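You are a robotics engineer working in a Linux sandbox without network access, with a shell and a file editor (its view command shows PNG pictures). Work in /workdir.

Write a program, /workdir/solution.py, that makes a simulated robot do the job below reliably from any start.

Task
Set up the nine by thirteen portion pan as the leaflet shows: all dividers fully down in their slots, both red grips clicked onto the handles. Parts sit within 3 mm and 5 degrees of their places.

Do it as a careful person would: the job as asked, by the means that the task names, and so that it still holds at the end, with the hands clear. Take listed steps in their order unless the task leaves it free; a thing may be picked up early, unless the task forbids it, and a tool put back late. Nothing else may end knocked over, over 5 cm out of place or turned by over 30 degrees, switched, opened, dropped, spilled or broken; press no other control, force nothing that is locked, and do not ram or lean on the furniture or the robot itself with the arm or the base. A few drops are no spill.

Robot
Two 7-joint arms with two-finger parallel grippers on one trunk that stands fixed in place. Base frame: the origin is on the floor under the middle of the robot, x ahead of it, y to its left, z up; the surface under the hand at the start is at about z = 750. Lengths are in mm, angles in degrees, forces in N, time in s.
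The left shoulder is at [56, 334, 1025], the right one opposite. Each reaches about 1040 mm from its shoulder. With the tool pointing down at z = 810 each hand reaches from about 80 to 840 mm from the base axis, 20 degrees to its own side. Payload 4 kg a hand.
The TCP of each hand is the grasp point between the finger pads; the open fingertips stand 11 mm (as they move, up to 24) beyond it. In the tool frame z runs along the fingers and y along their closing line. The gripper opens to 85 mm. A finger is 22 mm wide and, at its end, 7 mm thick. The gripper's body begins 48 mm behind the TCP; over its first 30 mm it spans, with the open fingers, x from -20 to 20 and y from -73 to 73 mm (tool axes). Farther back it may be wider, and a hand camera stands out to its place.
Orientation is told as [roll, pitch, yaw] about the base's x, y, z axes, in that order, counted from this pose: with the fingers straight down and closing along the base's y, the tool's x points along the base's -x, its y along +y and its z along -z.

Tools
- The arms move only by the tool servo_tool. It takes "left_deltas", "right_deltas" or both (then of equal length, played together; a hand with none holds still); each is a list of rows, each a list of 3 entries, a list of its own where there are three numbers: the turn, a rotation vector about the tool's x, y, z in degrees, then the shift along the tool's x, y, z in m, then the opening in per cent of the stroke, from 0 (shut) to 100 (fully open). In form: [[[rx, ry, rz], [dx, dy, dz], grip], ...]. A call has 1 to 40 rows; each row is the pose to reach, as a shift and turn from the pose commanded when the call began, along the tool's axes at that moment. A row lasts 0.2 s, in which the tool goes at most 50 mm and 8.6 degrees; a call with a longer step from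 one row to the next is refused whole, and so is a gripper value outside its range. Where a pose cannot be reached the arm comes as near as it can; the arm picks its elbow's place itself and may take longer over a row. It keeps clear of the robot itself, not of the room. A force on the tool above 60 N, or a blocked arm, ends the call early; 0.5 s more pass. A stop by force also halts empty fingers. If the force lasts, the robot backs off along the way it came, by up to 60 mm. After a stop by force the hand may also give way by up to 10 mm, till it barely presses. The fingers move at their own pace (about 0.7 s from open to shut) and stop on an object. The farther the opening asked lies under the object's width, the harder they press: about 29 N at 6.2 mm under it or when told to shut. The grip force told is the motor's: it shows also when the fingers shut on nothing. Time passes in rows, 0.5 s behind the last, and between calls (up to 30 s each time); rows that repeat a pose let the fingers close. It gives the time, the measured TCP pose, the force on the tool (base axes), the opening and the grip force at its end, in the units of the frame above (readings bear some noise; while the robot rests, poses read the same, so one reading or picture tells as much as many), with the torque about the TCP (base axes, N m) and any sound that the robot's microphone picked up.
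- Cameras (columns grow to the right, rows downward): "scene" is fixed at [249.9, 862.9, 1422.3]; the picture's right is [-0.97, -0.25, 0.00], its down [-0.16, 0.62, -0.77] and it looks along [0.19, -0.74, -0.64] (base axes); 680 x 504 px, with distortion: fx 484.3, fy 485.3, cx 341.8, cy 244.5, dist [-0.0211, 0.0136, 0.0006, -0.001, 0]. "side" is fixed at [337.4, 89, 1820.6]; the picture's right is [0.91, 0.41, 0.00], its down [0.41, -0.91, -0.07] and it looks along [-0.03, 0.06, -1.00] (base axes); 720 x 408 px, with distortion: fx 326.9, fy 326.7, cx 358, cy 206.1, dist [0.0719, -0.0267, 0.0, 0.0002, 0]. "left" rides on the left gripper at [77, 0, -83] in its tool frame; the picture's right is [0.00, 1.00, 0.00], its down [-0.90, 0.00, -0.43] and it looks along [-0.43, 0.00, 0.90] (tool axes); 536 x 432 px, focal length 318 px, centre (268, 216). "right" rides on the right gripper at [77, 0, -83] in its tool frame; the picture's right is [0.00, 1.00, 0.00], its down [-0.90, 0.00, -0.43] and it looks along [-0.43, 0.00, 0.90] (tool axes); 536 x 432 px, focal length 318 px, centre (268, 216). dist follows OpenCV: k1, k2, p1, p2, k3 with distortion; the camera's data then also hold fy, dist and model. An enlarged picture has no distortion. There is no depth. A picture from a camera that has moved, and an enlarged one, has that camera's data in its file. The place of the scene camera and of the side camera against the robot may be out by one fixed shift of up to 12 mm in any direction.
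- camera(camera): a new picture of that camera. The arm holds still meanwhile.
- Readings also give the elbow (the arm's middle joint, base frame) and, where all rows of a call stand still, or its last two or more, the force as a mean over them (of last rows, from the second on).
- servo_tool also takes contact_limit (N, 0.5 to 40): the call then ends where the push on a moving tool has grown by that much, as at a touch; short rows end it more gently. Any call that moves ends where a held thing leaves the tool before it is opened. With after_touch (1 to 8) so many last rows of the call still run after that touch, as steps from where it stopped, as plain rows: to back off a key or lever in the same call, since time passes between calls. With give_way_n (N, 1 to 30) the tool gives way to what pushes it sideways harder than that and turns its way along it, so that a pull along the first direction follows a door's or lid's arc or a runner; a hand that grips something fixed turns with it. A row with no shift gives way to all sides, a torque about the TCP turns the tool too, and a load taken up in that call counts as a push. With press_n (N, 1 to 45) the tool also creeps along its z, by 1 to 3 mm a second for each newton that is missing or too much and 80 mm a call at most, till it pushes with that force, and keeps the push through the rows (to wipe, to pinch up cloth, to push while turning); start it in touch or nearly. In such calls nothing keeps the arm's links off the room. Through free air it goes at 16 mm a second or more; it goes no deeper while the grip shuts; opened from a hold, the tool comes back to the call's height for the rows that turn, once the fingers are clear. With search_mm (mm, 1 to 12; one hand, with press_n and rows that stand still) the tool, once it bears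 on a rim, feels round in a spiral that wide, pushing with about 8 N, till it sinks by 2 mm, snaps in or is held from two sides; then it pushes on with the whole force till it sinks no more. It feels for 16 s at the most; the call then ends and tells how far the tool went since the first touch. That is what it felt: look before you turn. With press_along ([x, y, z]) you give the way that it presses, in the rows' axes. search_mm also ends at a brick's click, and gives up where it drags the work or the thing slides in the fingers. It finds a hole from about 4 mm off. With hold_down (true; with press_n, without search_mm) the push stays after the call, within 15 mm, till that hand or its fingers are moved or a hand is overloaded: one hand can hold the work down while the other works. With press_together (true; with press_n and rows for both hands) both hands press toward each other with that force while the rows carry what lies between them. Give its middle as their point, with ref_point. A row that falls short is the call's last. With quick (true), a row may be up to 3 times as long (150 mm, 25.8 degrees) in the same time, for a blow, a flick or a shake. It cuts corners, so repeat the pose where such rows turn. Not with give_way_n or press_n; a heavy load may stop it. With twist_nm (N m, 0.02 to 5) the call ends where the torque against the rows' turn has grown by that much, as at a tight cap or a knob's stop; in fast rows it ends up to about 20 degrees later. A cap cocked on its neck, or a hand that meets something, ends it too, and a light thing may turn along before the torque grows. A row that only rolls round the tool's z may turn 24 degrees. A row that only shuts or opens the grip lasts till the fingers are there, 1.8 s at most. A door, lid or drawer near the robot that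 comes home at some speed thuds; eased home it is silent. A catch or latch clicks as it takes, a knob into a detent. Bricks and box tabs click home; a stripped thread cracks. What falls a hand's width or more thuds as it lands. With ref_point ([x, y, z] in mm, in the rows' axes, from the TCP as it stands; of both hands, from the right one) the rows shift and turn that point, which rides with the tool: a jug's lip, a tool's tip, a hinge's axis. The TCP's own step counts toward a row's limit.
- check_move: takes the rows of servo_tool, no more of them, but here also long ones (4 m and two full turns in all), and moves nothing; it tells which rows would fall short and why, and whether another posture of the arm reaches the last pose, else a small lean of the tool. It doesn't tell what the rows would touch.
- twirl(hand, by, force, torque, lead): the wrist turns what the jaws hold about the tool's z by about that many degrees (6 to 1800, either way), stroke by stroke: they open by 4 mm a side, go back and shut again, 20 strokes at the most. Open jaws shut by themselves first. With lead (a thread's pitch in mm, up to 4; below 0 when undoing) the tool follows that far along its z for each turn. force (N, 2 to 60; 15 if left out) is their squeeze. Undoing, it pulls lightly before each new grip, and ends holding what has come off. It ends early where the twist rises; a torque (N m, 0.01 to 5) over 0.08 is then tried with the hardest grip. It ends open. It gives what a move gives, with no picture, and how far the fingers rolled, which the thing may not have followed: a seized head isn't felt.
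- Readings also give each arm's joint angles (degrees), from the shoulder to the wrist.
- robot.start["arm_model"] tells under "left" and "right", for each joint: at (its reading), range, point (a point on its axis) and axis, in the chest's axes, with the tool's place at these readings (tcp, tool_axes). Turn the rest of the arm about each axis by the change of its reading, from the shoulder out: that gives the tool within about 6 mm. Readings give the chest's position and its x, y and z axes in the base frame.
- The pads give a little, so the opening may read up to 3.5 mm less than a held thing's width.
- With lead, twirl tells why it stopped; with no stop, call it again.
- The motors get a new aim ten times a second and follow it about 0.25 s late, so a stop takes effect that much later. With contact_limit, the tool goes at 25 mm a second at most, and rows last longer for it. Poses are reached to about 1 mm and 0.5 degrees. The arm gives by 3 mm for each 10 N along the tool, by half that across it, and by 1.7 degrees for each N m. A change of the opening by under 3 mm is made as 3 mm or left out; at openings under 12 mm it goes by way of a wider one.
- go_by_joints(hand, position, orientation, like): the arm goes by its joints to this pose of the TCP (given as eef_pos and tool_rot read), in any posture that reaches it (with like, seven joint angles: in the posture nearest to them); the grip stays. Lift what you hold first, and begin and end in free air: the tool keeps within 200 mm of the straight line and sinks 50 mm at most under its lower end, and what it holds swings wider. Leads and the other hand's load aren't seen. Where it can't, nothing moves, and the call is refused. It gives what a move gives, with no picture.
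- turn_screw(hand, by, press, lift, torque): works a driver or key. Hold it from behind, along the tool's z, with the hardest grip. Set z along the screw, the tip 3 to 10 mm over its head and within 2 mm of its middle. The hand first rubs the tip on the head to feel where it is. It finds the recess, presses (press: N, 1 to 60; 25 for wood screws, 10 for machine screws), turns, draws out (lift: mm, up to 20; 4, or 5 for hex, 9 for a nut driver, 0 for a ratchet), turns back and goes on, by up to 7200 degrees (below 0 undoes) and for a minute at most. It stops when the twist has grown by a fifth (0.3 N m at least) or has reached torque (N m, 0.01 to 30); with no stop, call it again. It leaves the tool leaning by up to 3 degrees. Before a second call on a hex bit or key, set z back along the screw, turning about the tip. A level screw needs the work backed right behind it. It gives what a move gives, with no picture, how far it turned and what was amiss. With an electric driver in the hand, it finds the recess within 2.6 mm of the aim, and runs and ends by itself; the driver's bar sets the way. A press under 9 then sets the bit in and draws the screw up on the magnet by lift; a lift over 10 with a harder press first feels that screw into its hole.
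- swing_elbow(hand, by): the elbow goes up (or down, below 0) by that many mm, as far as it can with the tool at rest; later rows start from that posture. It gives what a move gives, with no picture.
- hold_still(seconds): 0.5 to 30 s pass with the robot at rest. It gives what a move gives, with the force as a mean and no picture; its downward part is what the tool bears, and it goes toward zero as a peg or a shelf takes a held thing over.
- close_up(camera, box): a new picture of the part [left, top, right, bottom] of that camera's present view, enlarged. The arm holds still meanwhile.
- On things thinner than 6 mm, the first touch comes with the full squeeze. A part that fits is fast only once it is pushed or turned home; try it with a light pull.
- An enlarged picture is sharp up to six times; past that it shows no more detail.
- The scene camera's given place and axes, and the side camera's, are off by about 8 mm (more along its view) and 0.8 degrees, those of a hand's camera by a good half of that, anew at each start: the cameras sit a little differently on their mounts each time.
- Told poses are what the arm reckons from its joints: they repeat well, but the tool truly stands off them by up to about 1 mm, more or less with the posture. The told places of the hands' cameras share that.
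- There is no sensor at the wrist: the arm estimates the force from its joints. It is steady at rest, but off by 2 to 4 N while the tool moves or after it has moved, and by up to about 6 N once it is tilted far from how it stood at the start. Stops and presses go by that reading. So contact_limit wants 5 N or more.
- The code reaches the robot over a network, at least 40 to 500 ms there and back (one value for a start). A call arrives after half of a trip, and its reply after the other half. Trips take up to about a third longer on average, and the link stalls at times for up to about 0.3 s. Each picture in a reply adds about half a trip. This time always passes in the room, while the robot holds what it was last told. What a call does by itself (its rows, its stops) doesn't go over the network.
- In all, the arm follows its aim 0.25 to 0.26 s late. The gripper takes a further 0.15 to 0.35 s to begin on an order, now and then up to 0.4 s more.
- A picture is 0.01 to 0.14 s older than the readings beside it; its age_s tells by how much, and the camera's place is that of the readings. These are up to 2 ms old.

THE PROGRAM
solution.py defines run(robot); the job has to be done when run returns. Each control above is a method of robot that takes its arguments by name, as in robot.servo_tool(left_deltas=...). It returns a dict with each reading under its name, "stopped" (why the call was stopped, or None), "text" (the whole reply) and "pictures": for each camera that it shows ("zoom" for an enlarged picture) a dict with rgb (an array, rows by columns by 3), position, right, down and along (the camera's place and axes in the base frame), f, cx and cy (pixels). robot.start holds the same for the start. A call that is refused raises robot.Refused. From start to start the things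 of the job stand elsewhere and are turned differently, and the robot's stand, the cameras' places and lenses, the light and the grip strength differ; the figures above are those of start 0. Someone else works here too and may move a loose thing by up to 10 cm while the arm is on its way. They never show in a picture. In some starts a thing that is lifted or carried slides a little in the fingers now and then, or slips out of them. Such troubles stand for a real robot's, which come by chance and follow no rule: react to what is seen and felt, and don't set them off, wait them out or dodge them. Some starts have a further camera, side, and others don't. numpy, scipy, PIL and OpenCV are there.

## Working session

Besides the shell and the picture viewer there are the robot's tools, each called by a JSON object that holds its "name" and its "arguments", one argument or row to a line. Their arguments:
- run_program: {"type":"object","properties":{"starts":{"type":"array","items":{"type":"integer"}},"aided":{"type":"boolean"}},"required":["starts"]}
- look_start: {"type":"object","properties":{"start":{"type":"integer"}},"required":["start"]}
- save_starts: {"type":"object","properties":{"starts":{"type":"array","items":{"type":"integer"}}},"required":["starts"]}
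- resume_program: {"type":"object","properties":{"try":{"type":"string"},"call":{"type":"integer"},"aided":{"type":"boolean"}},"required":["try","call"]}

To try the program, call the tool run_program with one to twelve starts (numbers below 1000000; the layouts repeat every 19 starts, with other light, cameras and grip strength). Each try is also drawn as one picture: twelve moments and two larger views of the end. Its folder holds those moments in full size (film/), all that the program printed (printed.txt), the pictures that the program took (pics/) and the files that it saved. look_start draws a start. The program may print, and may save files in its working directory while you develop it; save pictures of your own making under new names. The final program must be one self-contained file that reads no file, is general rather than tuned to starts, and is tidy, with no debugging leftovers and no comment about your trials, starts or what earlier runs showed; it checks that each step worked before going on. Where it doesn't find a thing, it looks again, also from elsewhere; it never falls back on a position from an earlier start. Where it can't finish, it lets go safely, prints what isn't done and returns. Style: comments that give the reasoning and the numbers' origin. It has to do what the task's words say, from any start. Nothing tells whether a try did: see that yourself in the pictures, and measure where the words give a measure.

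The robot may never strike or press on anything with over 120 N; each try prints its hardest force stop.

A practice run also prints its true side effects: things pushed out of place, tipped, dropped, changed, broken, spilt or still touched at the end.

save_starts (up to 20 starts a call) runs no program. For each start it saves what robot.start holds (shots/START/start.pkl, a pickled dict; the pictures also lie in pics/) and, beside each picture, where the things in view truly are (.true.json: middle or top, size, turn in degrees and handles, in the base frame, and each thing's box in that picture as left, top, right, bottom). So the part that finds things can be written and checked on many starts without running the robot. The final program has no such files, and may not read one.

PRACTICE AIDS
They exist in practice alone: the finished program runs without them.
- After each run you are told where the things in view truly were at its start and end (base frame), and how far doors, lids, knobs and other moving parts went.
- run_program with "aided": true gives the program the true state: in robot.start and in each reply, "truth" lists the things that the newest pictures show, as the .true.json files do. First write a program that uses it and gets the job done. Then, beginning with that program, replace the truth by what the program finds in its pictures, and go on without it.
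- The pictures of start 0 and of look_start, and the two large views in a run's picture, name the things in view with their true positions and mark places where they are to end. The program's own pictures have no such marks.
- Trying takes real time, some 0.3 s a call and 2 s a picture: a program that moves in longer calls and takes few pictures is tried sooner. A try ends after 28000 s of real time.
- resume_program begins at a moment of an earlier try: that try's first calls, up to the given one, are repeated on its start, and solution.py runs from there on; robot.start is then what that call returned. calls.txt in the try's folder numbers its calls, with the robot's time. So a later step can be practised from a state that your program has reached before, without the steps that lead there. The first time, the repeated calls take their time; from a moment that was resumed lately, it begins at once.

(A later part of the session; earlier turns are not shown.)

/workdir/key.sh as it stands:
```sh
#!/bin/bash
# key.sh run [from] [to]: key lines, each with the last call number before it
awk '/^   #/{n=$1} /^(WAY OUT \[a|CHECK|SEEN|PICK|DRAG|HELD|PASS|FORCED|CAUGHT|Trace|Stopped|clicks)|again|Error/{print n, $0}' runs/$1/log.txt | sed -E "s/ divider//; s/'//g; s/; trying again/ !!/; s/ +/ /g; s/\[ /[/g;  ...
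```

```bash
cd /workdir && cat src/g_job.py
```

```text
# ---------------------------------------------------------------- the job

CARRY = 75.0    # a divider over its seat: the lower edge clears the rim by 25 mm
ENTRY = 54.0    # the lower edge is 4 mm over the rim
ENGAGED = 35.0  # the ends are 7 mm down between the ribs
TRIES = 12      # for each part
# Matches of an outline: an upright divider mirrors the wood and reaches 0.5, one that lies 0.55 or more.
FAINT, PLAIN = 0.44, 0.54


class Job:
    """What is known of the scene, and the steps of the work."""

    def __init__(self, robot):
        self.link = Link(robot)
        self.left, self.right = self.hands = Hand(self.link, "left"), Hand(self.link, "right")
        self.left.other, self.right.other = self.right, self.left
        self.pan = None
        self.racked = {LONG: [], SHORT: []}  # poses, nearest to the pan first
        self.racks = {}                      # blocks of each rack
        self.loose = []                      # poses of the grips that are still to be fitted
        self.done = []                       # kind and slot of what is in place
        self.lost = None                     # the last known pose of a part that has been moved, but is not in place
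        self.tried = []                      # tool poses of grasps that failed on the present part
        self.drags = []                      # where it lay and how it was drawn, each time it had to be freed
        self.misfit = False                  # that part stands at its place, but has failed the check
        self.clicks = 0                      # clicks heard before it was last taken

    def blocks(self):
        """The boxes of the racks, and of the parts whose places are known."""
        parts = [(kind, self.pan @ slot) for kind, slot in self.done] + [(GRIP, pose) for pose in self.loose]
        parts += [(kind, pose) for kind, poses in self.racked.items() for pose in poses]
        return sum(self.racks.values(), []) + [put(pose, kind.corners) for kind, pose in parts]

    def count(self, kind):
        """How many parts of this kind are in place."""
        return sum(done is kind for done, _ in self.done)

    def open_slots(self, kind):
        return [slot for slot in kind.slots if not any(slot is filled for _, filled in self.done)]

    def ground(self, floor=BOARD_Z):
        return Ground(self.pan, self.blocks(), floor)

    @property
    def holder(self):
        return next((hand for hand in self.hands if hand.load), None)

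    # ---- looking

    def look(self, hand, position, yaw=180, lean=0):
        """A picture from about that place; the camera comes nearer to the shoulder if it must."""
        pose = eye_pose(np.array(position, float), yaw, lean)
        reach = hand.to_wrist(pose)
        hand.travel(shifted(pose, -unit(reach) * max(0, norm(reach) - SPAN[1])), opening=STROKE, rest=1)
        return hand.picture().hide(hand.other)

    def nearer_hand(self, point, handy=None):
        """The hand on that side; near the middle, the one that is at work anyway."""
        if handy and abs(point[1]) < 130:
            return handy
        return self.left if point[1] > 0 else self.right

    def find_pan(self, hand):
        for position in ([540, 80, 1300], [460, 250, 1300], [460, -100, 1300], [660, 80, 1300]):
            pan = search_pan(self.look(hand, position))
            if pan is not None:
                return pan
        raise Trouble("the pan was not found")

    def calibrate_cameras(self, higher):
        """Finds the pan and calibrates both hand cameras on its rim; higher raises all the viewpoints."""
        self.left.lens, self.right.lens = np.zeros((2, 7))
        pans = [self.find_pan(self.left)]
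        for hand in self.hands:
            # Turning about the vertical shows the mount's shift, moving sideways its roll.
            s, middle = hand.side, pans[-1][:3, 3] + UP * higher
            places = (([20, 130 * s, 380], 180, 0), ([50, 40 * s, 300], 180, 15), ([-20, -90 * s, 380], 180, 0),
                      ([-30, 20 * s, 370], 135 * s, 0), ([-30, 0, 350], 90 * s, 0))
            views = [self.look(hand, middle + place, yaw, lean) for place, yaw, lean in places]
            pans.append(calibrate(hand, views, pans[-1]))
            print(hand.name, "lens", hand.lens, pans[-1][:2, 3], bearing(pans[-1][:3, 0]))  # DEV
        # The two arms' readings differ by up to 4 mm.
        if gap(pans[1], pans[2])[0] > 8:
            raise Trouble("the two cameras do not agree on the pan")
        self.pan, self.right.offset = pans[1], (pans[1] - pans[2])[:3, 3]
        self.right.aim = shifted(self.right.aim, self.right.offset)

    def survey(self):
        """Calibrates the cameras, and finds pan, racks and grips."""
        # From the start the hands may stand close together, so the outer one leaves first.
        for hand in sorted(self.hands, key=lambda h: -h.side * h.aim[1, 3]):
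            hand.unwind()
        for higher in (0, 50, 25, 75):
            try:
                self.calibrate_cameras(higher)
                break
            except Trouble as trouble:
                print(f"{trouble}; trying again")
        else:
            raise Trouble("the cameras could not be calibrated on the pan")
        self.look_at_rack(SHORT)
        self.look_for_grips(self.right)
        self.look_at_rack(LONG)

    def check_pan(self, hand):
        """Measures the pan anew from above, for it may have been moved."""
        for x, y, z in ((-30, 30, 380), (-30, 30, 380), (10, -20, 420)):
            view = self.look(hand, put(self.pan, [x, y * hand.side, z]))
            pan = fit_pan(view, self.pan)
            if pan is not None:
                print("pan moved", (inv(self.pan) @ pan)[:2, 3], round(bearing((inv(self.pan) @ pan)[:3, 0]), 2))  # DEV
                self.pan = pan
                return view
            self.pan = self.find_pan(hand)
        raise Trouble("the pan's rim could not be measured")

    def look_at_rack(self, kind):
        """Finds the dividers of this kind that stand in their rack."""
        side, stray = 1 if kind is LONG else -1, self.lost is not None
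        count = len(kind.slots) - self.count(kind) - stray
        places = [put(self.pan, [x, y * side, 0]) for x, y in ((-80, 310), (-80, 400), (40, 330), (-80, -310))]
        if self.racked[kind]:
            places.insert(0, np.mean(self.racked[kind], 0)[:3, 3])
        poses = []
        for place in places:
            view = self.look(self.nearer_hand(place), [place[0] - 10, place[1], RACK_TOP + 330])
            found = [refine(kind, pose, [view], UPRIGHT_SPREAD, 5)[0] for pose in standing(view, kind, self.pan)]
            poses = max(poses, found, key=len)
            if len(poses) >= count or stray:
                break
        print("RACK", kind.name, len(poses), "of", count)  # DEV
        if stray:
            # They are taken from the pan's side, so the stray one is the nearest; it may also hide another.
            poses = poses[len(poses) - count:] if len(poses) >= count else self.racked[kind]
        self.racked[kind] = poses
        if poses:
            last = poses[-1]
            self.racks[kind] = rack_blocks(kind, last if put(inv(last), self.pan[:3, 3])[1] > 0 else last @ HALF_TURN)

    def look_for_grips(self, hand):
        """Finds the grips that are not on a handle yet, from right to left."""
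        fitted = [put(self.pan, slot[:3, 3]) for kind, slot in self.done if kind is GRIP]
        self.loose = []
        for x, y in ((-120, 0), (-120, 220), (-120, -220), (0, 0)):
            place, known = put(self.pan, [x, y, 420]), fitted + [pose[:3, 3] for pose in self.loose]
            poses = red_places(self.look(self.nearer_hand(place, hand), place, lean=10), self.pan)
            poses = [pose for pose in poses if all(norm((pose[:3, 3] - other)[:2]) > 30 for other in known)]
            self.loose += poses[:2 - len(known)]
            if len(self.loose) + len(fitted) == 2:
                break
        self.loose.sort(key=lambda pose: pose[1, 3])

    def grip_view(self, hand, points):
        """An enlarged picture of these points, without the other hand and the other loose grip."""
        view = hand.close_up(points).hide(hand.other)
        for pose in self.loose:
            view.cover(block(pose, [0, 0, 0], GRIP.size + 3))
        return view

    def views_of(self, hand, kind, rough, wishes):
        """Pictures of a part at about this pose, from about the wished directions."""
        views = []
        for pose in viewpoints(hand, rough[:3, 3], 270 if kind is GRIP else 370, wishes, self.ground()):
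            if hand.visit(pose):
                views.append(self.grip_view(hand, put(rough, kind.corners * [1.6, 3, 3])) if kind is GRIP
                             else hand.picture().hide(hand.other))
        if len(views) < 2:
            raise Trouble(f"the {hand.name} camera can't get near the {kind.name}")
        return views

    def locate(self, hand, kind, rough):
        """The pose of a part that lies in any way at about this pose, and how well it fits the pictures."""
        hand = self.nearer_hand(rough[:3, 3], hand)
        along, across = level([0, 0, 0], bearing(rough[:3, 0]))[:3, :2].T
        if kind is GRIP:
            part, score = seek_grip(self.views_of(hand, kind, rough, [UP, UP + along, UP - along]), rough[:3, 3])
        else:
            wishes = [UP] + [UP + 0.6 * way for way in (across, -across, along, -along)]
            views = self.views_of(hand, kind, rough, wishes)
            known = [block(self.pan, BOARD_MIDDLE, BOARD_HALF), *pan_blocks(self.pan), *handle_blocks(self.pan),
                     *self.blocks()]
            # One that stands in its slot is tried first: its top edge and its neighbour's look like one that lies.
            part, score = refine(kind, self.pan @ self.open_slots(kind)[0],
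                                 [view.without_edges(known) for view in views], UPRIGHT_SPREAD, 5)
            part, score = (part, 1) if score > FAINT - 0.06 else seek_divider(kind, views, rough, known, self.ground())
        print("SEEN", kind.name, put(inv(self.pan), part[:3, 3]), "x", part[:3, 0], "z", part[:3, 2], round(score, 2), truth_near(kind, part))  # DEV
        return part, score

    def find_stray(self, hand, kind):
        """Looks for a divider that is not in its rack: where it was last, and then all over the board."""
        places = [self.pan @ level([x, y, 0], 45) for x, y in ((-40, 0), (-80, 260), (-80, -260), (-200, 0))]
        best = (None, PLAIN - 0.04)
        for place in [self.lost] * (self.lost is not None) + places:
            # It is measured well only near the middle of the pictures.
            for _ in range(3):
                rough = level([*place[:2, 3], BOARD_Z + 35], bearing(place[:3, 0]))
                place, score = self.locate(hand, kind, rough)
                best = max(best, (place, score), key=lambda fit: fit[1])
                if score < PLAIN:
                    break
                if gap(place, rough)[0] < 100:
                    return place
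        if best[0] is None:
            raise Trouble(f"the {kind.name} was not found")
        return best[0]

    def find(self, hand, kind):
        """The pose of the part that comes next."""
        if kind is GRIP:
            self.look_for_grips(hand)
            if self.loose:
                # The handles are fitted from right to left, too; but a lost grip comes first.
                k = 0 if self.lost is None else np.argmin([gap(pose, self.lost)[0] for pose in self.loose])
                rough = self.loose.pop(k)
                part, score = self.locate(hand, kind, rough)
                if score > FAINT and gap(part, rough)[0] < 100:
                    return part
            raise Trouble("the grip was not found")
        self.look_at_rack(kind)
        if self.lost is None and self.racked[kind]:
            return self.racked[kind].pop(0)
        self.look_for_grips(hand)
        self.lost = self.find_stray(hand, kind)
        return self.lost

    # ---- taking

    def fetch(self, kind, slot):
        """Finds the next part and takes it; returns the hand that has it, or None if it has fallen into place."""
        seat = self.pan @ slot
        # The hand that is likely to take it does the looking.
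        expected = (self.loose if kind is GRIP else self.racked[kind]) if self.lost is None else []
        grasp = expected and choose_grasp(self.hands, kind, expected[0], seat, Ground(self.pan, []))
        hand = grasp.hand if grasp else self.nearer_hand((seat if self.lost is None else self.lost)[:3, 3])
        for _ in range(7):
            self.check_pan(hand)
            part, seat = self.find(hand, kind), self.pan @ slot
            if lies_in(kind, part, seat) and not self.misfit:
                return None
            ground = self.ground(min(BOARD_Z, put(part, kind.corners)[:, 2].min() + 3))
            grasp = choose_grasp(self.hands, kind, part, seat, ground, self.tried)
            if grasp is None:
                if kind is GRIP or not self.drags or not self.clear_lane(part):
                    self.drag(kind, part, ground)
                continue
            if grasp.hand is not hand:
                # Each hand goes by its own camera, for the two arms' readings differ a little.
                hand = grasp.hand
                self.check_pan(hand)
            self.pick_up(grasp, kind, part, ground)
            if not (grasp.hold.shallow and part[2, 3] < BOARD_Z + RIM_TOP / 2):
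                return hand
            # The tips' corners may lose it if it is turned; on the pan the fingers can reach round it.
            self.put_down(hand)
        raise Trouble(f"the {kind.name} can't be got into the open")

    def pick_up(self, grasp, kind, part, ground):
        """Takes the part and lifts it clear; a stray one gently, as it may be caught."""
        hand = grasp.hand
        hold = grasp.hold  # DEV
        print("PICK", kind.name, hand.name, part[:3, 3], dict(roll=hold.roll, along=hold.along, lean=hold.lean, depth=hold.depth, skew=round(grasp.skew)))  # DEV
        stray = self.lost is not None
        self.take(grasp, kind, part)
        self.misfit, self.clicks = False, self.link.clicks
        stops = [shifted(hand.aim, shift) for shift in way_out(hand, part, ground)] if stray else []
        low = (stops or [hand.aim])[-1]
        print("WAY OUT", [(T - hand.aim)[:3, 3] for T in stops])  # DEV
        free = hand.move(*stops, hand.raised(low), step=15, rest=1, **({"contact_limit": 20} if stray else {}))
        # A divider that is hooked under a handle would draw the pan along, and the pan is too light to be felt.
        if free and stray and kind is not GRIP and ground.roofed(put(part, kind.cloud)):
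            free = self.hangs_free(hand, ground)
        if not free:
            hand.move(shifted(hand.aim, UP * min(0, low[2, 3] - hand.aim[2, 3])), step=5, contact_limit=8)
            self.lost = hand.pose @ hand.held
< truncated lines 278-475 >
...es(shifted(self.pan, along))[ends]
                misses.append(np.median(here / (here - there)))
        # The fingers fix the divider's plane; it can only have slid within that.
        change = inv(guess) @ shifted(plate, -along * np.mean(misses or [0]))
        pivot = turn_vector(change[:3, :3])[1]
        print("watch", change[:3, 3], turn_vector(change[:3, :3]), round(score, 2), "rim", np.array(misses))  # DEV
        if not misses or np.abs(misses).max() > 4:
            raise Trouble("the pan is not where it was")
        if score < FAINT - 0.08:
            raise Trouble(f"the {kind.name} is not where it was in the fingers")
        holder.held = nudged(holder.held, np.r_[change[0, 3], 0, change[2, 3], 0, pivot, 0])

    def line_up(self, hand, plate):
        """Brings the held divider to this pose, by what the other hand's camera sees."""
        self.watch(hand, slide=10, sink=12, pivot=8)
        hand.go(plate @ inv(hand.held), step=6, swing=1.5, rest=1)
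        for _ in range(3):
            self.watch(hand, slide=4, sink=6, pivot=3)
            along, aside, up = ends_off(hand.load, hand.pose @ hand.held, plate).T
            print("entry error", along, aside, up)  # DEV
            # There is 1 mm of play at each end, and the slots' mouths take in a little more than that.
            if np.abs(along).max() < 0.6 and np.abs(aside).max() < 1.1 and np.ptp(up) < 2.5:
                return
            hand.trim()
            hand.go(plate @ inv(hand.held), step=2, swing=1, rest=1)

    def insert(self, hand, seat, doubtful):
        """Lowers the held divider into its slot; if it is doubtful how it is held, that is measured first."""
        def heights():
            return ends_off(kind, hand.pose @ hand.held, seat)[:, 2]

        kind, over = hand.load, shifted(seat, UP * CARRY)
        hand.travel(over @ inv(hand.held), step=30, swing=6, rest=1)
        if doubtful:
            hold = hand.hold
            self.locate_held(hand)
            if hand.hold.roll != hold.roll:
                raise Trouble("the divider is upside down")
            hand.go(over @ inv(hand.held), step=10, swing=3, rest=1)
        self.post_watcher(hand, shifted(seat, UP * ENTRY))
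        along, aside = 0.0, np.zeros(2)
        for other_side in (1.2, -1.2, 0, 2.2, -2.2, 0, 0):
            yaw = np.degrees((aside[1] - aside[0]) / (2 * kind.half))
            self.line_up(hand, seat @ level([along, aside.mean(), ENTRY], yaw))
            hand.move(shifted(hand.aim, UP * (ENGAGED - ENTRY)), step=2, rest=1, contact_limit=7)
            # A caught end is seldom felt, for the divider pivots in the fingers; but it is seen to stay up.
            self.watch(hand, slide=4, sink=10, pivot=9)
            up = heights()
            caught = up > ENGAGED + 3.5
            print("CAUGHT" if caught.any() else "engaged", up, along, aside)  # DEV
            if not caught.any():
                break
            # On the rim (50, less the corner's 3 mm) it stands too far towards that end; on a rib (42), off to a side.
            along += 0.7 * np.sign(up[0] - up[1]) * (np.ptp(up) > 2)
            if up.max() < 45.5:
                aside[caught] = other_side
            hand.go(shifted(hand.aim, UP * (CARRY - ENGAGED - 5)), step=8)
        else:
            raise Trouble("the divider does not enter its slot")
        # It slides down freely; the last millimetres go slowly, until it is felt to stand on the floor.
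        hand.move(shifted(hand.aim, -UP * (heights().mean() - 5)), step=4, contact_limit=10)
        hand.move(shifted(hand.aim, -UP * (heights().mean() + 2.5)), step=1, contact_limit=8)
        print("seat", heights().mean())  # DEV
        if heights().mean() > 10:
            hand.go(shifted(hand.aim, UP * (CARRY - heights().mean())), step=8)
            raise Trouble("the divider sticks in its slot")
        self.release(hand, UP * 60)

    def press(self, kind, seat, along, force):
        """Presses on the part's top with shut fingers; returns how far above its place it is there."""
        options, ground = [], self.ground()
        # The fingers stand askew, or a divider's edge could wedge between them and be lifted.
        for hand, lean, yaw in itertools.product(self.hands, both(0, 8, 16, 24), both(30, 150)):
            R = pointing(yaw, lean)
            tool = seat @ frame([along, 0, kind.size[2]] + from_corner(R) - R[:, 2] * tip_length(0), R)
            strain = hand.strain(np.array([tool, shifted(tool, UP * 90)])).max()
            cost = (5 * strain + 0.5 * abs(lean) + 0.1 * sum(gap(tool, hand.aim)) + 0.03 * abs(hand.roll(tool))
                    + ground.risk([shifted(tool, UP * 1.5)], [0]))
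            options.append((cost, hand, tool))
        _, hand, tool = min(options, key=lambda option: option[0])
        hand.travel(shifted(tool, UP * 55), opening=0)
        if hand.move(shifted(tool, UP * 5), step=4, contact_limit=8) or force > 10:
            hand.move(shifted(hand.aim, -UP * (6 + 0.75 * force)), step=1, contact_limit=force)
        height = hand.pose[2, 3] - tool[2, 3]
        print("PRESS", hand.name, along, round(height, 1))  # DEV
        hand.go(shifted(hand.aim, UP * 50), step=25)
        return height

    # ---- grips

    def click_on(self, hand, seat):
        """Presses the held grip onto its handle."""
        hand.travel(shifted(seat, UP * 36) @ inv(hand.held), step=30, swing=6, rest=1)
        self.measure_grip(hand)
        for _ in range(3):
            hand.go(shifted(seat, UP * 15) @ inv(hand.held), step=5, swing=2, rest=1)
            self.measure_grip(hand)
            hand.trim()
            hand.go(shifted(seat, UP * 12) @ inv(hand.held), step=2, swing=1, rest=1)
            # It snaps on at 15 to 24 N; a stretched arm gives by up to 0.7 mm for each of them.
            hand.move(shifted(hand.aim, -UP * 35), step=1, contact_limit=28)
            print("clicks", self.link.clicks - self.clicks, (hand.pose @ hand.held)[2, 3] - seat[2, 3])  # DEV
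            pivot = self.measure_grip(hand)
            if self.link.clicks > self.clicks or abs(pivot) < 4:
                break
            # It has 2 mm of play between the handle's arms; an end that lands on one stays up.
            seat = shifted(seat, seat[:3, 0] * 2 * np.sign(pivot))
            hand.go(shifted(hand.aim, UP * 18), step=3)
        self.release(hand, UP * 60)

    # ---- one part

    def check_divider(self, kind, seat):
        """Feels whether the divider is down at both ends, and presses it home if it is not."""
        for force in (8, 20, 20):
            heights = [self.press(kind, seat, along, force) for along in both(kind.half - 27)]
            # Pressing, the fingers read up to 2.5 mm low; over an empty slot they sink by 6 mm or more.
            if max(heights) < 2:
                return min(heights) > -4.5
            # One that stands this high is caught or askew, and pressing would only wedge it.
            if max(heights) > 18:
                break
        return False

    def check_grip(self, hand, seat):
        """Whether the grip is on its handle and has clicked; without the click it sits only 1 mm higher."""
        views = self.views_of(hand, GRIP, seat, [UP + seat[:3, 0], UP - seat[:3, 0]])
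        part, share = fit_grip(seat, views, np.array([3, 3, 3, 0.3, 3, 3]))
        print("CHECK", (inv(seat) @ part)[:3, 3], turn_vector((inv(seat) @ part)[:3, :3]), round(share, 2), truth_near(GRIP, part))  # DEV
        for along in both(0, 25):
            if self.link.clicks == self.clicks and share > 0.3 and lies_in(GRIP, part, seat):
                self.press(GRIP, seat, along, 30)
        # Two slanting views may misjudge its height by 10 mm; the click tells the rest.
        return self.link.clicks > self.clicks and share > 0.3 and gap(part, seat)[0] < 15

    def place(self, kind, slot):
        """One try at putting the next part in this slot."""
        hand, doubtful = self.holder, self.holder is not None
        if doubtful:
            hand.park()
            self.check_pan(hand.other)
        else:
            hand = self.fetch(kind, slot)
        seat = self.pan @ slot
        for _ in range(4):
            if self.holder is None:
                break
            ways = seat_costs(hand, kind, seat, self.ground(), [hand.hold]).get(hand.hold)
            if not ways:
                hand, doubtful = self.pass_on(hand, seat), False
                continue
            end = min(ways, key=lambda way: way[0] + 0.2 * gap(hand.pose @ hand.held, way[1])[1])[1]
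            if kind is GRIP:
                self.click_on(hand, end)
            else:
                self.insert(hand, end, doubtful)
        if self.holder:
            raise Trouble(f"no hand got a hold on the {kind.name} that suits its place")
        self.lost = seat
        hand = hand or self.nearer_hand(seat[:3, 3])
        if not (self.check_grip(hand, seat) if kind is GRIP else self.check_divider(kind, seat)):
            self.misfit = True
            raise Trouble(f"the {kind.name} is not home in its place")

    def put_down(self, hand, keep_free=()):
        """Lays the held part down: a divider aslant over the pan, which it spans, and a grip before the pan."""
        ground, options = Ground(self.pan, [*self.blocks(), *keep_free]), []
        side = min((frame(R=turn(X * roll)) for roll in (0, 90, 180, 270)),
                   key=lambda side: tilt((side @ inv(hand.held))[:3, 2]))
        # Square to the pan a divider could drop into a slot, and lengthwise between two others.
        for x, y, yaw in (grid([-175], span(-200, 200, 25), span(0, 345, 15)) if hand.load is GRIP
                          else grid([0], [0], both(15, 30, 150, 165))):
            part = self.pan @ level([x, y, 0], yaw) @ side
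            tool = shifted(part, -UP * ground.over(put(part, hand.load.cloud)).min()) @ inv(hand.held)
            crowding = sum(max(0, 110 - gap(part, grip)[0]) for grip in self.loose)  # a grip's length and a finger
            options.append((5 * hand.strain(tool) + tool[2, 3] + 0.05 * sum(gap(tool, hand.aim)) + crowding
                            + min(ground.risk([tool], [hand.hold.opening]), 200), tool))
        hand.travel(hand.raised(min(options, key=lambda option: option[0])[1]))
        self.set_down(hand)

    def set_down(self, hand):
        """Lowers the held part and lets it go; the whole way is felt, as it may have shifted in the fingers."""
        low = shifted(hand.aim, -UP * self.ground().over(put(hand.pose @ hand.held, hand.load.cloud)).min())
        if hand.move(shifted(low, UP * 20), step=5, contact_limit=12):
            hand.move(shifted(low, -UP * 10), step=3, contact_limit=6)
        self.lost = hand.pose @ hand.held
        self.release(hand, UP * 60)

    def recover(self, trouble, kind, again):
        """Gets the hands clear after a failed try; a part that has failed again, or is not due, is laid down."""
        if isinstance(trouble, Dropped):
            hand = trouble.hand
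            self.lost = hand.pose @ hand.held
            hand.move(opening=hand.hold.opening)
            hand.move(backed(hand.aim, 30), shifted(backed(hand.aim, 30), UP * 40), step=20)
        if self.left.load and self.right.load:
            self.release(self.left, -60 * self.left.aim[:3, 2])
        if self.holder:
            self.holder.other.park()
            if again or self.holder.load is not kind:
                self.put_down(self.holder)

    def fill(self, kind, slot):
        """Puts a part in this slot, trying again after whatever goes wrong."""
        trouble, had_it = None, False
        for _ in range(TRIES):
            try:
                if trouble:
                    print(f"{trouble}; trying again")
                    again, had_it = had_it, self.holder is not None and not had_it
                    self.recover(trouble, kind, again)
                self.place(kind, slot)
            except Trouble as new:
                trouble = new
            except (ValueError, cv2.error):
                trouble = Trouble("the pictures gave nothing to measure")
                print(traceback.format_exc()); builtins.print(traceback.format_exc()[-500:])  # DEV
            else:
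                self.done.append((kind, slot))
                self.lost, self.tried, self.drags, self.misfit = None, [], [], False
                self.clicks = self.link.clicks
                return
        raise trouble

    def inspect(self, kind):
        """Looks at the dividers from both sides, where a raised end shows; returns the slots of the doubtful ones."""
        hand, across = self.nearer_hand(self.pan[:3, 3]), (self.pan @ kind.slots[0])[:3, 1]
        self.check_pan(hand)
        views = self.views_of(hand, kind, shifted(self.pan, UP * RIM_TOP), [UP + 0.6 * across, UP - 0.6 * across])
        # Slanting views may be off by some millimetres, so each is judged by the rim that it shows.
        pans = [self.pan if pan is None else pan for pan in (fit_pan(view, self.pan) for view in views)]
        return [slot for slot in kind.slots if looks_raised(kind, slot, views, pans)]

    def fill_all(self, kind):
        """Puts in all parts of this kind; a divider that seems to have risen since its check is done again."""
        for slot in kind.slots:
            self.fill(kind, slot)
        for slot in [] if kind is GRIP else self.inspect(kind):
            print(f"a {kind.name} looks raised; trying again")
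            self.done = [entry for entry in self.done if entry[1] is not slot]
            self.lost = self.pan @ slot
            self.fill(kind, slot)

    def leave(self):
        """Lays down what is still held, and takes the hands away."""
        for step in (lambda: self.recover(None, None, True), lambda: self.holder and self.set_down(self.holder),
                     self.left.park, self.right.park):
            try:
                step()
            except Trouble as trouble:
                print(trouble)


def ends_off(kind, part, place):
    """How far each end of the part is from its end of the place: lengthwise, sideways and up."""
    ends = np.array([-X, X]) * kind.half
    return put(inv(place) @ part, ends) - ends


def lies_in(kind, part, seat):
    """Whether the part stands in its place or right over it, so that it only needs pressing down."""
    error, ends = inv(seat) @ part, ends_off(kind, part, seat)
    return abs(error[0, 3]) < 5 and np.abs(ends[:, 1]).max() < 3 and ends[:, 2].max() < 15 and error[2, 2] > 0.96


def run(robot):
    job = Job(robot)
    try:
        job.survey()
        for kind in (LONG, SHORT, GRIP):
            job.fill_all(kind)
        print("All nine dividers are down in their slots and both grips have clicked on.")
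    except Trouble as trouble:
        missing = [f"{len(kind.slots) - job.count(kind)} x {kind.name}" for kind in (LONG, SHORT, GRIP)]
        print(f"Stopped, as {trouble}. Not in place: {', '.join(missing)}.")
    job.leave()
```

```bash
cd /workdir && sed -n 276,476p src/g_job.py
```

```text
            hand.move(shifted(hand.aim, UP * min(0, low[2, 3] - hand.aim[2, 3])), step=5, contact_limit=8)
            self.lost = hand.pose @ hand.held
            self.tried.append(part @ grasp.pose)
            self.release(hand, -50 * hand.aim[:3, 2])
            raise Trouble(f"the {kind.name} is caught under something")

    def hangs_free(self, hand, ground):
        """Whether the lifted divider is seen to be clear; one that is hooked pivots, or pries the fingers open."""
        if hand.width > hand.hold.width + 2.5:
            return False
        try:
            part = self.locate_held(hand)
        except Dropped:
            raise
        except Trouble:
            return False
        return ground.over(put(part, hand.load.cloud), ground.wide).min() > -3

    def drag(self, kind, part, ground):
        """Presses on a part that leaves no room for the fingers, and draws it into the open."""
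        hand, tool, width, shift = choose_drag(self.hands, kind, part, ground, self.drags)
        print("DRAG", hand.name, put(inv(part), tool[:3, 3]), width, shift)  # DEV
        self.lost = part
        self.drags.append((part, shift))
        hand.travel(shifted(tool, UP * 60), opening=width, rest=2)
        hand.go(shifted(tool, UP * 20), step=15)
        # The pads hold better on the part than the part does on wood.
        if not hand.move(shifted(tool, -UP * 20), step=2, contact_limit=6):
            hand.move(press_n=10, rest=3)
            # Arm and fingers bend by some millimetres before the part moves.
            hand.move(shifted(hand.aim, shift + unit(shift) * (3 + width / 6)), step=5, rest=1, press_n=10)
            self.lost = shifted(part, shift)
        hand.go(shifted(hand.aim, UP * 60), step=20)

    def clear_lane(self, divider):
        """Lays a grip aside that is in line with a stray divider, as that can only be drawn out lengthwise."""
        lane = level(divider[:3, 3], bearing(divider[:3, 0]))
        for grip in self.loose:
            # Half a grip, half the divider and a finger make 80 mm.
            if abs(put(inv(lane), grip[:3, 3])[1]) < 95:
                print("CLEAR LANE", put(inv(self.pan), grip[:3, 3]))  # DEV
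                self.lost = grip
                if self.fetch(GRIP, GRIP.slots[0]):
                    self.put_down(self.holder, [block(lane, [0, 0, 0], [500, 100, 80])])
                self.lost, self.drags = divider, []
                return True
        return False

    def last_look(self, hand, kind, hold, part):
        """Corrects the part's pose across the fingers, and makes sure that it is still there."""
        if kind is GRIP:
            view = self.grip_view(hand, put(part, kind.corners * 1.4))
            # One picture tells where it is across the line of sight, and how it is turned about it.
            sight = np.abs(hold.pose[:3, 2])
            seen, share = fit_grip(part, [view], np.r_[2 - 1.95 * sight, 0.05 + 2 * sight])
            there = share > 0.4 and gap(seen, part)[0] < 8
            print("last look", (inv(part) @ seen)[:3, 3], round(share, 2))  # DEV
        else:
            view = hand.picture().hide(hand.other)
            spread = [1, 0.1, 1, 0.1, 0.3, 0.05] if hold.pinch else [0.1, 1, 0.1, 0.1, 0.05, 0.3]
            seen, score = refine(kind, part, [view], np.array(spread))
            there = max(score, match(kind, seen[None], [view], kind.lengthwise)[0]) > 0.3
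            print("last look", (inv(part) @ seen)[:3, 3], round(score, 2), match(kind, seen[None], [view], kind.lengthwise))  # DEV
        # In the other hand it is felt to be there, while much of it may be out of sight.
        if not (there or hand.other.load):
            raise Trouble(f"the {kind.name} is no longer where it was")
        return seen if there else part

    def take(self, grasp, kind, part):
        """Closes the fingers on the part."""
        hand, hold = grasp.hand, grasp.hold
        self.tried.append(part @ grasp.pose)
        hand.travel(backed(part @ grasp.pose, 90 if hand.other.load else 55), opening=grasp.opening, rest=2)
        part = self.last_look(hand, kind, hold, part)
        goal = backed(part @ grasp.pose, -6 * hold.shallow)
        hand.go(backed(goal, hold.depth + 20), step=15)
        free = hand.move(goal, step=2 if hold.pinch else 5, contact_limit=7)
        short = gap(goal, hand.pose)[0]
        if not free and short > (hold.depth + 7 if hold.pinch else 0.4 * hold.depth):
            hand.go(backed(hand.aim, 50), step=15)
            raise Trouble(f"the fingers met something on their way to the {kind.name}")
        # The tips come forward as they shut: on a surface they have to ride along it.
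        riding = {"press_n": 10, "rest": 4} if hold.shallow or (hold.pinch and not free) else {}
        if riding:
            hand.move(**riding)
        # Shutting may twist the part out of the other hand and end the call; that is no loss if these fingers get it.
        given, hand.other.load = hand.other.load, None
        if not hand.move(opening=hold.closed, **riding) and given:
            hand.move(rest=3)
        hand.other.load, self.lost = given, part
        if not (hold.width + hold.closed) / 2 < hand.width < hold.width + 3 + 0.4 * abs(grasp.skew):
            hand.move(opening=grasp.opening)
            hand.go(backed(hand.aim, 50), step=15)
            raise Trouble(f"the fingers missed the {kind.name}")
        self.tried.pop()
        hand.load, hand.hold = kind, hold
        hand.held = inv(hand.pose) @ part if hold.pinch else inv(backed(hold.pose, short))

    def release(self, hand, way):
        """Opens the fingers and draws them away by this vector."""
        opening = hand.hold.opening + 4 * hand.hold.pinch
        hand.load = None
        hand.move(opening=opening)
        start = hand.aim
        if not hand.move(shifted(start, way), step=15) and gap(start, hand.pose)[0] < 30:
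            raise Trouble(f"the {hand.name} hand can't draw away")

    def measure_grip(self, hand):
        """Measures how the grip sits in the fingers, which fix its two sides; returns how far it has pivoted."""
        guess = hand.pose @ hand.held
        closing = np.abs(hand.held[1, :3])
        view = hand.close_up(put(guess, GRIP.corners * 1.3))
        seen, share = fit_grip(guess, [view], np.r_[[4, 0.5, 0.5] * (1 - 0.6 * closing), 0.1 + 0.2 * closing],
                               squash=1 - closing * (1 - hand.width / hand.hold.width))
        print("in hand", (inv(guess) @ seen)[:3, 3], turn_vector((inv(guess) @ seen)[:3, :3]), round(share, 2), truth_near(GRIP, seen))  # DEV
        change = inv(guess) @ seen
        # It may slide far lengthwise; crosswise, by about its width, it would have left the pads.
        if share < 0.3 or norm(change[1:3, 3]) > 16:
            return 0.0
        hand.held = inv(hand.pose) @ seen
        return turn_vector(change[:3, :3])[1]

    def locate_held(self, holder, towards=None):
        """Measures the held part with the other hand's camera: from about that direction, or else broadside."""
        kind = holder.load
        if kind is GRIP:
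            self.measure_grip(holder)
        guess = holder.pose @ holder.held
        if towards is None:
            towards = guess[:3, 1] * np.sign(guess[:3, 1] @ (UP * 500 - holder.other.to_wrist(holder.aim)))
        wishes = [towards + UP * 0.3, towards + UP + 0.7 * guess[:3, 0], towards + UP - 0.7 * guess[:3, 0], UP]
        views = self.views_of(holder.other, kind, guess, wishes)
        if kind is GRIP:
            part, score = fit_grip(guess, views, np.array([3, 3, 3, 1, 3, 3]))
        else:
            # This also checks the side of the notches.
            fits = [fit_held(kind, holder.pose, guess @ frame(R=turn(X * roll)), views) for roll in (0, 180)]
            part, score = fits[int(fits[1][1] > fits[0][1] + 0.04)]
        print("HELD", (inv(guess) @ part)[:3, 3], turn_vector((inv(guess) @ part)[:3, :3]), round(score, 2), truth_near(kind, part))  # DEV
        if score < FAINT or gap(part, guess)[0] > 40:
            raise Trouble(f"the {kind.name} was not seen in the {holder.name} hand")
        holder.held = inv(holder.pose) @ part
        holder.hold = min((hold for hold in kind.holds if hold.width == holder.hold.width),
                          key=lambda hold: sum(gap(hold.pose, inv(holder.held))))
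        return part

    def pass_on(self, giver, seat):
        """The other hand takes the part, with a hold that suits its seat if there is one."""
        taker, kind, ground = giver.other, giver.load, self.ground()
        taker.park()
        hold = next_hold(inv(giver.held), giver.width, seat_costs(taker, kind, seat, ground))[0]
        if hold is None:
            others = {hold: [(abs(hold.along) + abs(hold.lean), None)] for hold in kind.holds if hold.depth > 10}
            hold = next_hold(inv(giver.held), giver.width, others)[0]
        if hold is None:
            raise Trouble(f"there is no room on the {kind.name} for the {taker.name} hand")
        giving, taking = meeting(giver, hold, ground)
        giver.travel(giving, step=30, swing=6, rest=1)
        part = self.locate_held(giver, -taking[:3, 2])
        if seat_costs(giver, kind, seat, ground, [giver.hold]):
            return giver  # seen in the open, it is the right way up after all
        grasp = choose_grasp([taker], kind, part, seat, ground, self.tried)
        if grasp is None:
            raise Trouble(f"the {kind.name} can't be taken from the {giver.name} hand")
        hold = grasp.hold  # DEV
        print("PASS", taker.name, dict(roll=hold.roll, along=hold.along, lean=hold.lean, depth=hold.depth, skew=round(grasp.skew)))  # DEV
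        self.take(grasp, kind, part)
        self.release(giver, -60 * giver.aim[:3, 2])
        giver.park()
        return taker

    # ---- dividers

    def post_watcher(self, holder, plate):
        """Takes the other hand's camera to where it watches a divider: broadside, 35 degrees off the vertical.

        From there the top edge is bright, and no other edge of the pan lines up with it.
        """
        watcher, options = holder.other, []
        for end, side, slant in itertools.product((np.eye(4), HALF_TURN), (-35, 35), both(0, 10, 20)):
            pose = plate @ end @ frame(UP * HALF_HEIGHT, turn(X * side) @ turn(Y * slant)) @ eye_pose(UP * 380, 180)
            crowded = max(0, 30 - watcher.room([pose]))
            options.append((watcher.strain(pose) + crowded + 0.3 * abs(slant) + 0.02 * gap(pose, watcher.aim)[1], pose))
        print("post cost", round(min(o[0] for o in options), 1))  # DEV
        if not any(watcher.visit(pose) for _, pose in sorted(options, key=lambda option: option[0])[:4]):
            raise Trouble(f"the {watcher.name} camera can't get near the divider")

    def watch(self, holder, **ranges):
        """Measures how the divider sits in the fingers, from an enlarged picture of each half."""
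        kind, guess = holder.load, holder.pose @ holder.held
        halves = [grid((end * 25, end * (kind.half + 30)), [0], (-50, 35)) for end in (-1, 1)]
        views = [holder.other.close_up(put(guess, half)).hide(holder) for half in halves]
        plate, score = fit_in_plane(kind, guess, views, **ranges)
        # The same pictures show the walls at its ends; measuring from them cancels the camera's errors.
        along, misses = guess[:3, 0], []
        for view in views:
            edges = RimEdges(view.without(put(plate, kind.corners)), self.pan, 8)
            ends = np.abs(edges.outward @ self.pan[:3, :3].T @ along) > 0.9
            if ends.sum() > 8:
                here, there = edges.misses(self.pan)[ends], edges.misses(shifted(self.pan, along))[ends]
                misses.append(np.median(here / (here - there)))
```

```bash
cd /workdir && ls runs | grep 041; ./key.sh 041_start193; cat src/e_grips.py
```

```text
041_start189
041_start190
041_start191
041_start192
041_start193
041_start194
041_start195
041_start196
041_start197
041_start198
#120 FORCED DROP row 9 of 17
#121 a long slipped out of the left hand !!
#144 SEEN long [-42.7 132.7 53.2] x [0.6 -0.8 -0.] z [0.8 0.6 0.] 0.81 err [-1 -2 -1] tilt 89
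#144 PICK long left [406.9 226.1 815.2] {roll 0 along -94 lean 0 depth 25 skew 30}
#160 CAUGHT [34.2 45.2] 0.0 [0. 0.]
#203 FORCED DROP row 4 of 15
#204 a short slipped out of the right hand !!
#226 SEEN short [-59.2 -97.1 51.9] x [-1. -0. 0.] z [-0. 1. 0.] 0.77 err [-1 -2 -1] tilt 90
#226 PICK short left [389.6 -3.9 813.9] {roll 0 along 21 lean 5 depth 25 skew -45}
#377 FORCED DROP row 4 of 6
#378 a short slipped out of the right hand !!
#399 SEEN short [-108.5 -389.6 39.6] x [-1. 0. 0.] z [-0. -0.7 0.7] 0.64 err [-1 0 0] tilt 42
#399 PICK short right [341.4 -297.2 801.6] {roll 90 along 0 lean -12 depth 11 skew -15}
#417 HELD [-2. 2.9 0.] [1.3 -0.3 0.1] 0.69 err [0 -1 -3] tilt 57
#417 PASS left {roll 0 along 28.6 lean 15 depth 25 skew 0}
#503 SEEN grip [-197.5 -88.5 9.7] x [0.7 0.7 -0.] z [-0. 0. 1.] 0.76 err [-1 -2 1] tilt 0
#503 PICK grip right [252.4 3.3 771.7] {roll 0 along 0 lean 0 depth 16.5 skew 0}
#518 clicks 1 -1.9013033544667906
#525 CHECK [0.4 1. -1.3] [-0.1 -0.1 0.] 0.77 err [-1 0 -1] tilt 0
#536 SEEN grip [-211.2 86.2 8.3] x [-0.6 -0.8 0.] z [-0. 0. 1.] 0.58 err [-1 -1 -1] tilt 0
#536 PICK grip left [239.1 178.7 770.3] {roll 0 along 0 lean 0 depth 11 skew -15}
#543 FORCED DROP row 1 of 11
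#544 a grip slipped out of the left hand !!
#557 SEEN grip [-160.8 120.1 19.6] x [0.8 0.6 0.3] z [-0.2 -0.2 1.] 0.43 err [-2 -3 11] tilt 0
#557 the grip was not found !!
#568 SEEN grip [-160.7 120.3 19.9] x [0.8 0.6 0.3] z [-0.2 -0.2 1.] 0.43 err [-2 -3 11] tilt 0
#568 the grip was not found !!
#579 SEEN grip [-160.5 119.7 19.5] x [-0.8 -0.6 -0.3] z [-0.2 -0.2 1.] 0.42 err [-2 -3 10] tilt 0
#579 the grip was not found !!
#590 SEEN grip [-161. 119.8 19.7] x [0.8 0.6 0.3] z [-0.2 -0.2 1.] 0.43 err [-2 -3 11] tilt 0
#590 the grip was not found !!
#601 SEEN grip [-159.9 121.5 12.1] x [0.8 0.6 0.1] z [-0.1 -0.1 1.] 0.47 err [-1 -1 3] tilt 0
#601 PICK grip left [290.2 213.9 774.1] {roll 0 along -12 lean -10 depth 16.5 skew 0}
#613 clicks 1 -1.5767111346204956
#620 CHECK [-3.1 -0. 0.5] [1.8 0.4 -0.4] 0.64 err [-3 -1 1] tilt 0


# ---------------------------------------------------------------- the red grips

def is_red(rgb):
    """A grip has about as much blue as green, also where strong light turns it pink; wood has far more green."""
    red, green, blue = np.moveaxis(rgb, -1, 0)
    return (green < 0.27 * red + 0.66 * blue - 2) & (np.maximum(green, blue) < 0.66 * red - 6)


@functools.lru_cache(8)
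def red_patches(view):
    """Outlines (pixels) of the red patches, each set onto the steepest change of colour."""
    rgb = cv2.GaussianBlur(view.rgb, (0, 0), 0.8)
    redness = np.sqrt(rgb[..., 0] + 4) - np.sqrt(rgb[..., 1] + 4)
    red = cv2.morphologyEx(is_red(rgb).astype(np.uint8), cv2.MORPH_OPEN, np.ones((3, 3), np.uint8))
    patches, offsets = [], span(-3.5, 3.5, 0.5)
    for outline in cv2.findContours(red, cv2.RETR_EXTERNAL, cv2.CHAIN_APPROX_NONE)[0]:
        if len(outline) > 30:
            pixels = outline[:, 0].astype(float)
            outward = unit(np.roll(pixels, 3, 0) - np.roll(pixels, -3, 0))[:, ::-1] * [1, -1]
            profiles = sample(redness, pixels[:, None] + offsets[:, None] * outward[:, None])
            patches.append(pixels + peaks(-np.gradient(profiles, axis=1), offsets)[0][:, None] * outward)
    return patches


def lying_under(view, pixels, height):
    """The pose of a grip on the board that lies along these pixels, if they are that high over it."""
    points = view.on_level(pixels, BOARD_Z + height)
    along = np.linalg.svd(points - points.mean(0), full_matrices=False)[2][0]
    return level([*points.mean(0)[:2], BOARD_Z + GRIP.size[2]], bearing(along))


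def two_grips(view, outline):
    """The poses of two grips that lie so close together that they share this outline."""
    def poses(d, halves):
        return [slid(lying_under(view, half, 10), by) for half, by in zip(halves, d.reshape(2, 3))]

    def misses(d, halves):
        return np.min([outside_grip(view, pose, outline[::3]) for pose in poses(d, halves)], 0)

    cuts = [np.array_split(np.roll(outline, len(outline) * k // 12, 0), 2) for k in range(6)]
    fits = [(least_squares(misses, np.zeros(6), loss="soft_l1", max_nfev=15, args=[cut]), cut) for cut in cuts]
    fit, cut = min(fits, key=lambda item: item[0].cost)
    return poses(fit.x, cut)


def red_places(view, pan):
    """Rough poses of the grips in the red patches round the pan, the largest first."""
    found = []
    for outline in red_patches(view):
        area = cv2.contourArea(view.on_level(outline, BOARD_Z + 25)[:, :2].astype(np.float32))
        pose = lying_under(view, outline, 25)
        x, y, _ = put(inv(pan), pose[:3, 3])
        # The leaflet behind the pan has red drawings, and there are red things beyond the board.
        if 350 < area < 6000 and -330 < x < LEAFLET_X and abs(y) < 470:
            # Side by side, two grips stand out from one by 10 mm.
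            single = np.percentile(outside_grip(view, lying_under(view, outline, 10), outline), 80) < 7
            found += [(area, pose) for pose in ([pose] if single else two_grips(view, outline))]
    poses = [pose for _, pose in sorted(found, key=lambda item: -item[0])]
    # Upside down, one grip may show as two strips 13 mm apart.
    return [pose for k, pose in enumerate(poses) if all(gap(pose, larger)[0] > 17 for larger in poses[:k])]


def outside(corners, pixels):
    """How far each pixel lies outside the convex hull of the corners; below 0 inside."""
    corners = corners[cv2.convexHull(corners.astype(np.float32), returnPoints=False)[:, 0]]
    normals = unit(np.roll(corners, -1, 0) - corners)[:, ::-1] * [1, -1]
    return (pixels @ normals.T - (corners * normals).sum(1)).max(1)


def outside_grip(view, pose, pixels, squash=1):
    """How far (mm) each pixel lies outside the red of a grip at this pose; its channel may look red or black."""
    distance = np.min([outside(view.pixels(put(pose, piece * squash)), pixels) for piece in GRIP_PIECES], 0)
    eye = put(inv(pose), view.eye)
    for facing, corners in GRIP_MOUTHS:
        if (eye - corners[0]) @ facing > 5:
            distance = np.maximum(distance, -np.maximum(outside(view.pixels(put(pose, corners * squash)), pixels), 0))
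    return distance * norm(eye) / view.focal()


def grip_outline(view, guess, reach):
    """Outline pixels of the patches that come within reach (mm) of the guessed grip, except the covered ones."""
    patches = [pixels[view.shows(pixels)] for pixels in red_patches(view)]
    patches = [pixels for pixels in patches if len(pixels) and np.median(outside_grip(view, guess, pixels)) < reach]
    pixels = np.concatenate(patches + [np.zeros((0, 2))])
    return pixels[::len(pixels) // 200 + 1]


def fit_grip(guess, views, doubt, reach=8, squash=1):
    """The grip's pose from its red outline, and the share of that outline which it explains.

    squash scales its three sizes, for the rubber gives between the fingers.
    """
    outlines = [(view, grip_outline(view, guess, reach)) for view in views]
    if sum(len(pixels) for _, pixels in outlines) < 40:
        return guess, 0

    def misses(d):
        return np.concatenate([outside_grip(view, nudged(guess, d), pixels, squash) for view, pixels in outlines])

    def residuals(d):
        # An outline inside the grip's own may just be the edge of something in front of it.
        miss = misses(d)
        return np.r_[np.where(miss > 0, miss, -np.log1p(np.abs(miss))), 0.5 * d / doubt]

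    d = np.zeros(6)
    for loss, scale in (("soft_l1", 1.0), ("cauchy", 0.4)):
        d = least_squares(residuals, d, loss=loss, f_scale=scale, max_nfev=20).x
    return nudged(guess, d), np.exp(-(misses(d) / 0.8) ** 2).mean()


def channel_contrast(pose, views):
    """How plainly the views show the channel where this pose has it, on the grip's end faces."""
    mouth = grid([0], both(0, 1.6), (-7, -5.5, -4, -2.5))
    solid = np.r_[grid([0], both(0, 2, 4), (4.5, 6.5)), grid([0], both(6, 7.5), (-5, -2, 1))]
    total = 0
    for view, end in itertools.product(views, (-45 * X, 45 * X)):
        pixels = [view.pixels(put(pose, points + end)) for points in (mouth, solid)]
        facing = unit(put(inv(pose), view.eye) - end) @ unit(end)
        if facing > 0.25 and all(view.shows(part).all() for part in pixels):
            inner, outer = (np.sqrt(sample(cv2.blur(view.rgb, (3, 3)), part) + 4) for part in pixels)
            colour = np.median(outer, 0)
            total += facing * np.log((norm(inner - colour).mean() + 0.2) / (norm(outer - colour).mean() + 0.2))
    return total


def seek_grip(views, near):
    """The pose of a grip that lies in any way near this point, and the share of the outline that it explains."""
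    squares, sums, planes = np.eye(3) * 1e-3, near * 1e-3, [UP * 0.1]
    for view in views:
        pixels = grip_outline(view, frame(near), 30)
        if len(pixels) > 30:
            # Its middle lies on the ray through the patch's middle, its length in the plane of the patch's length.
            middle = pixels.mean(0)
            ray, aside = view.rays([middle, middle + 50 * np.linalg.svd(pixels - middle, full_matrices=False)[2][0]])
            square = np.eye(3) - np.outer(ray, ray)
            squares, sums = squares + square, sums + square @ view.eye
            planes.append(unit(np.cross(ray, aside)))
    along = np.linalg.svd(np.array(planes))[2][-1]
    across = unit(np.cross(UP + 0.01 * X, along))
    guess = frame(np.linalg.solve(squares, sums), np.array([along, across, np.cross(along, across)]).T)
    doubt = np.array([8, 8, 8, 20, 10, 10])
    rough = max((fit_grip(guess @ frame(R=turn(X * roll)), views, doubt, 15) for roll in range(0, 360, 45)),
                key=lambda fit: fit[1])[0]
    # Its section is nearly square, so it takes the channel to tell which side is up.
    upright = rough @ frame(R=turn(X * upright_skew(rough)))
    fits = [fit_grip(pose @ frame(R=turn(X * roll)), views, doubt)
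            for pose in (rough, upright) for roll in range(0, 360, 90)]
    print("rolls", [(round(pose[2, 2], 1), round(share, 2), round(channel_contrast(pose, views), 2)) for pose, share in fits])  # DEV
    # In doubt it lies on a flat side, and most likely the right way up.
    return max(fits, key=lambda fit: fit[1] + channel_contrast(fit[0], views)
               + 0.3 * (abs(upright_skew(fit[0])) < 15) + 0.5 * (fit[0][2, 2] > 0.8))
```

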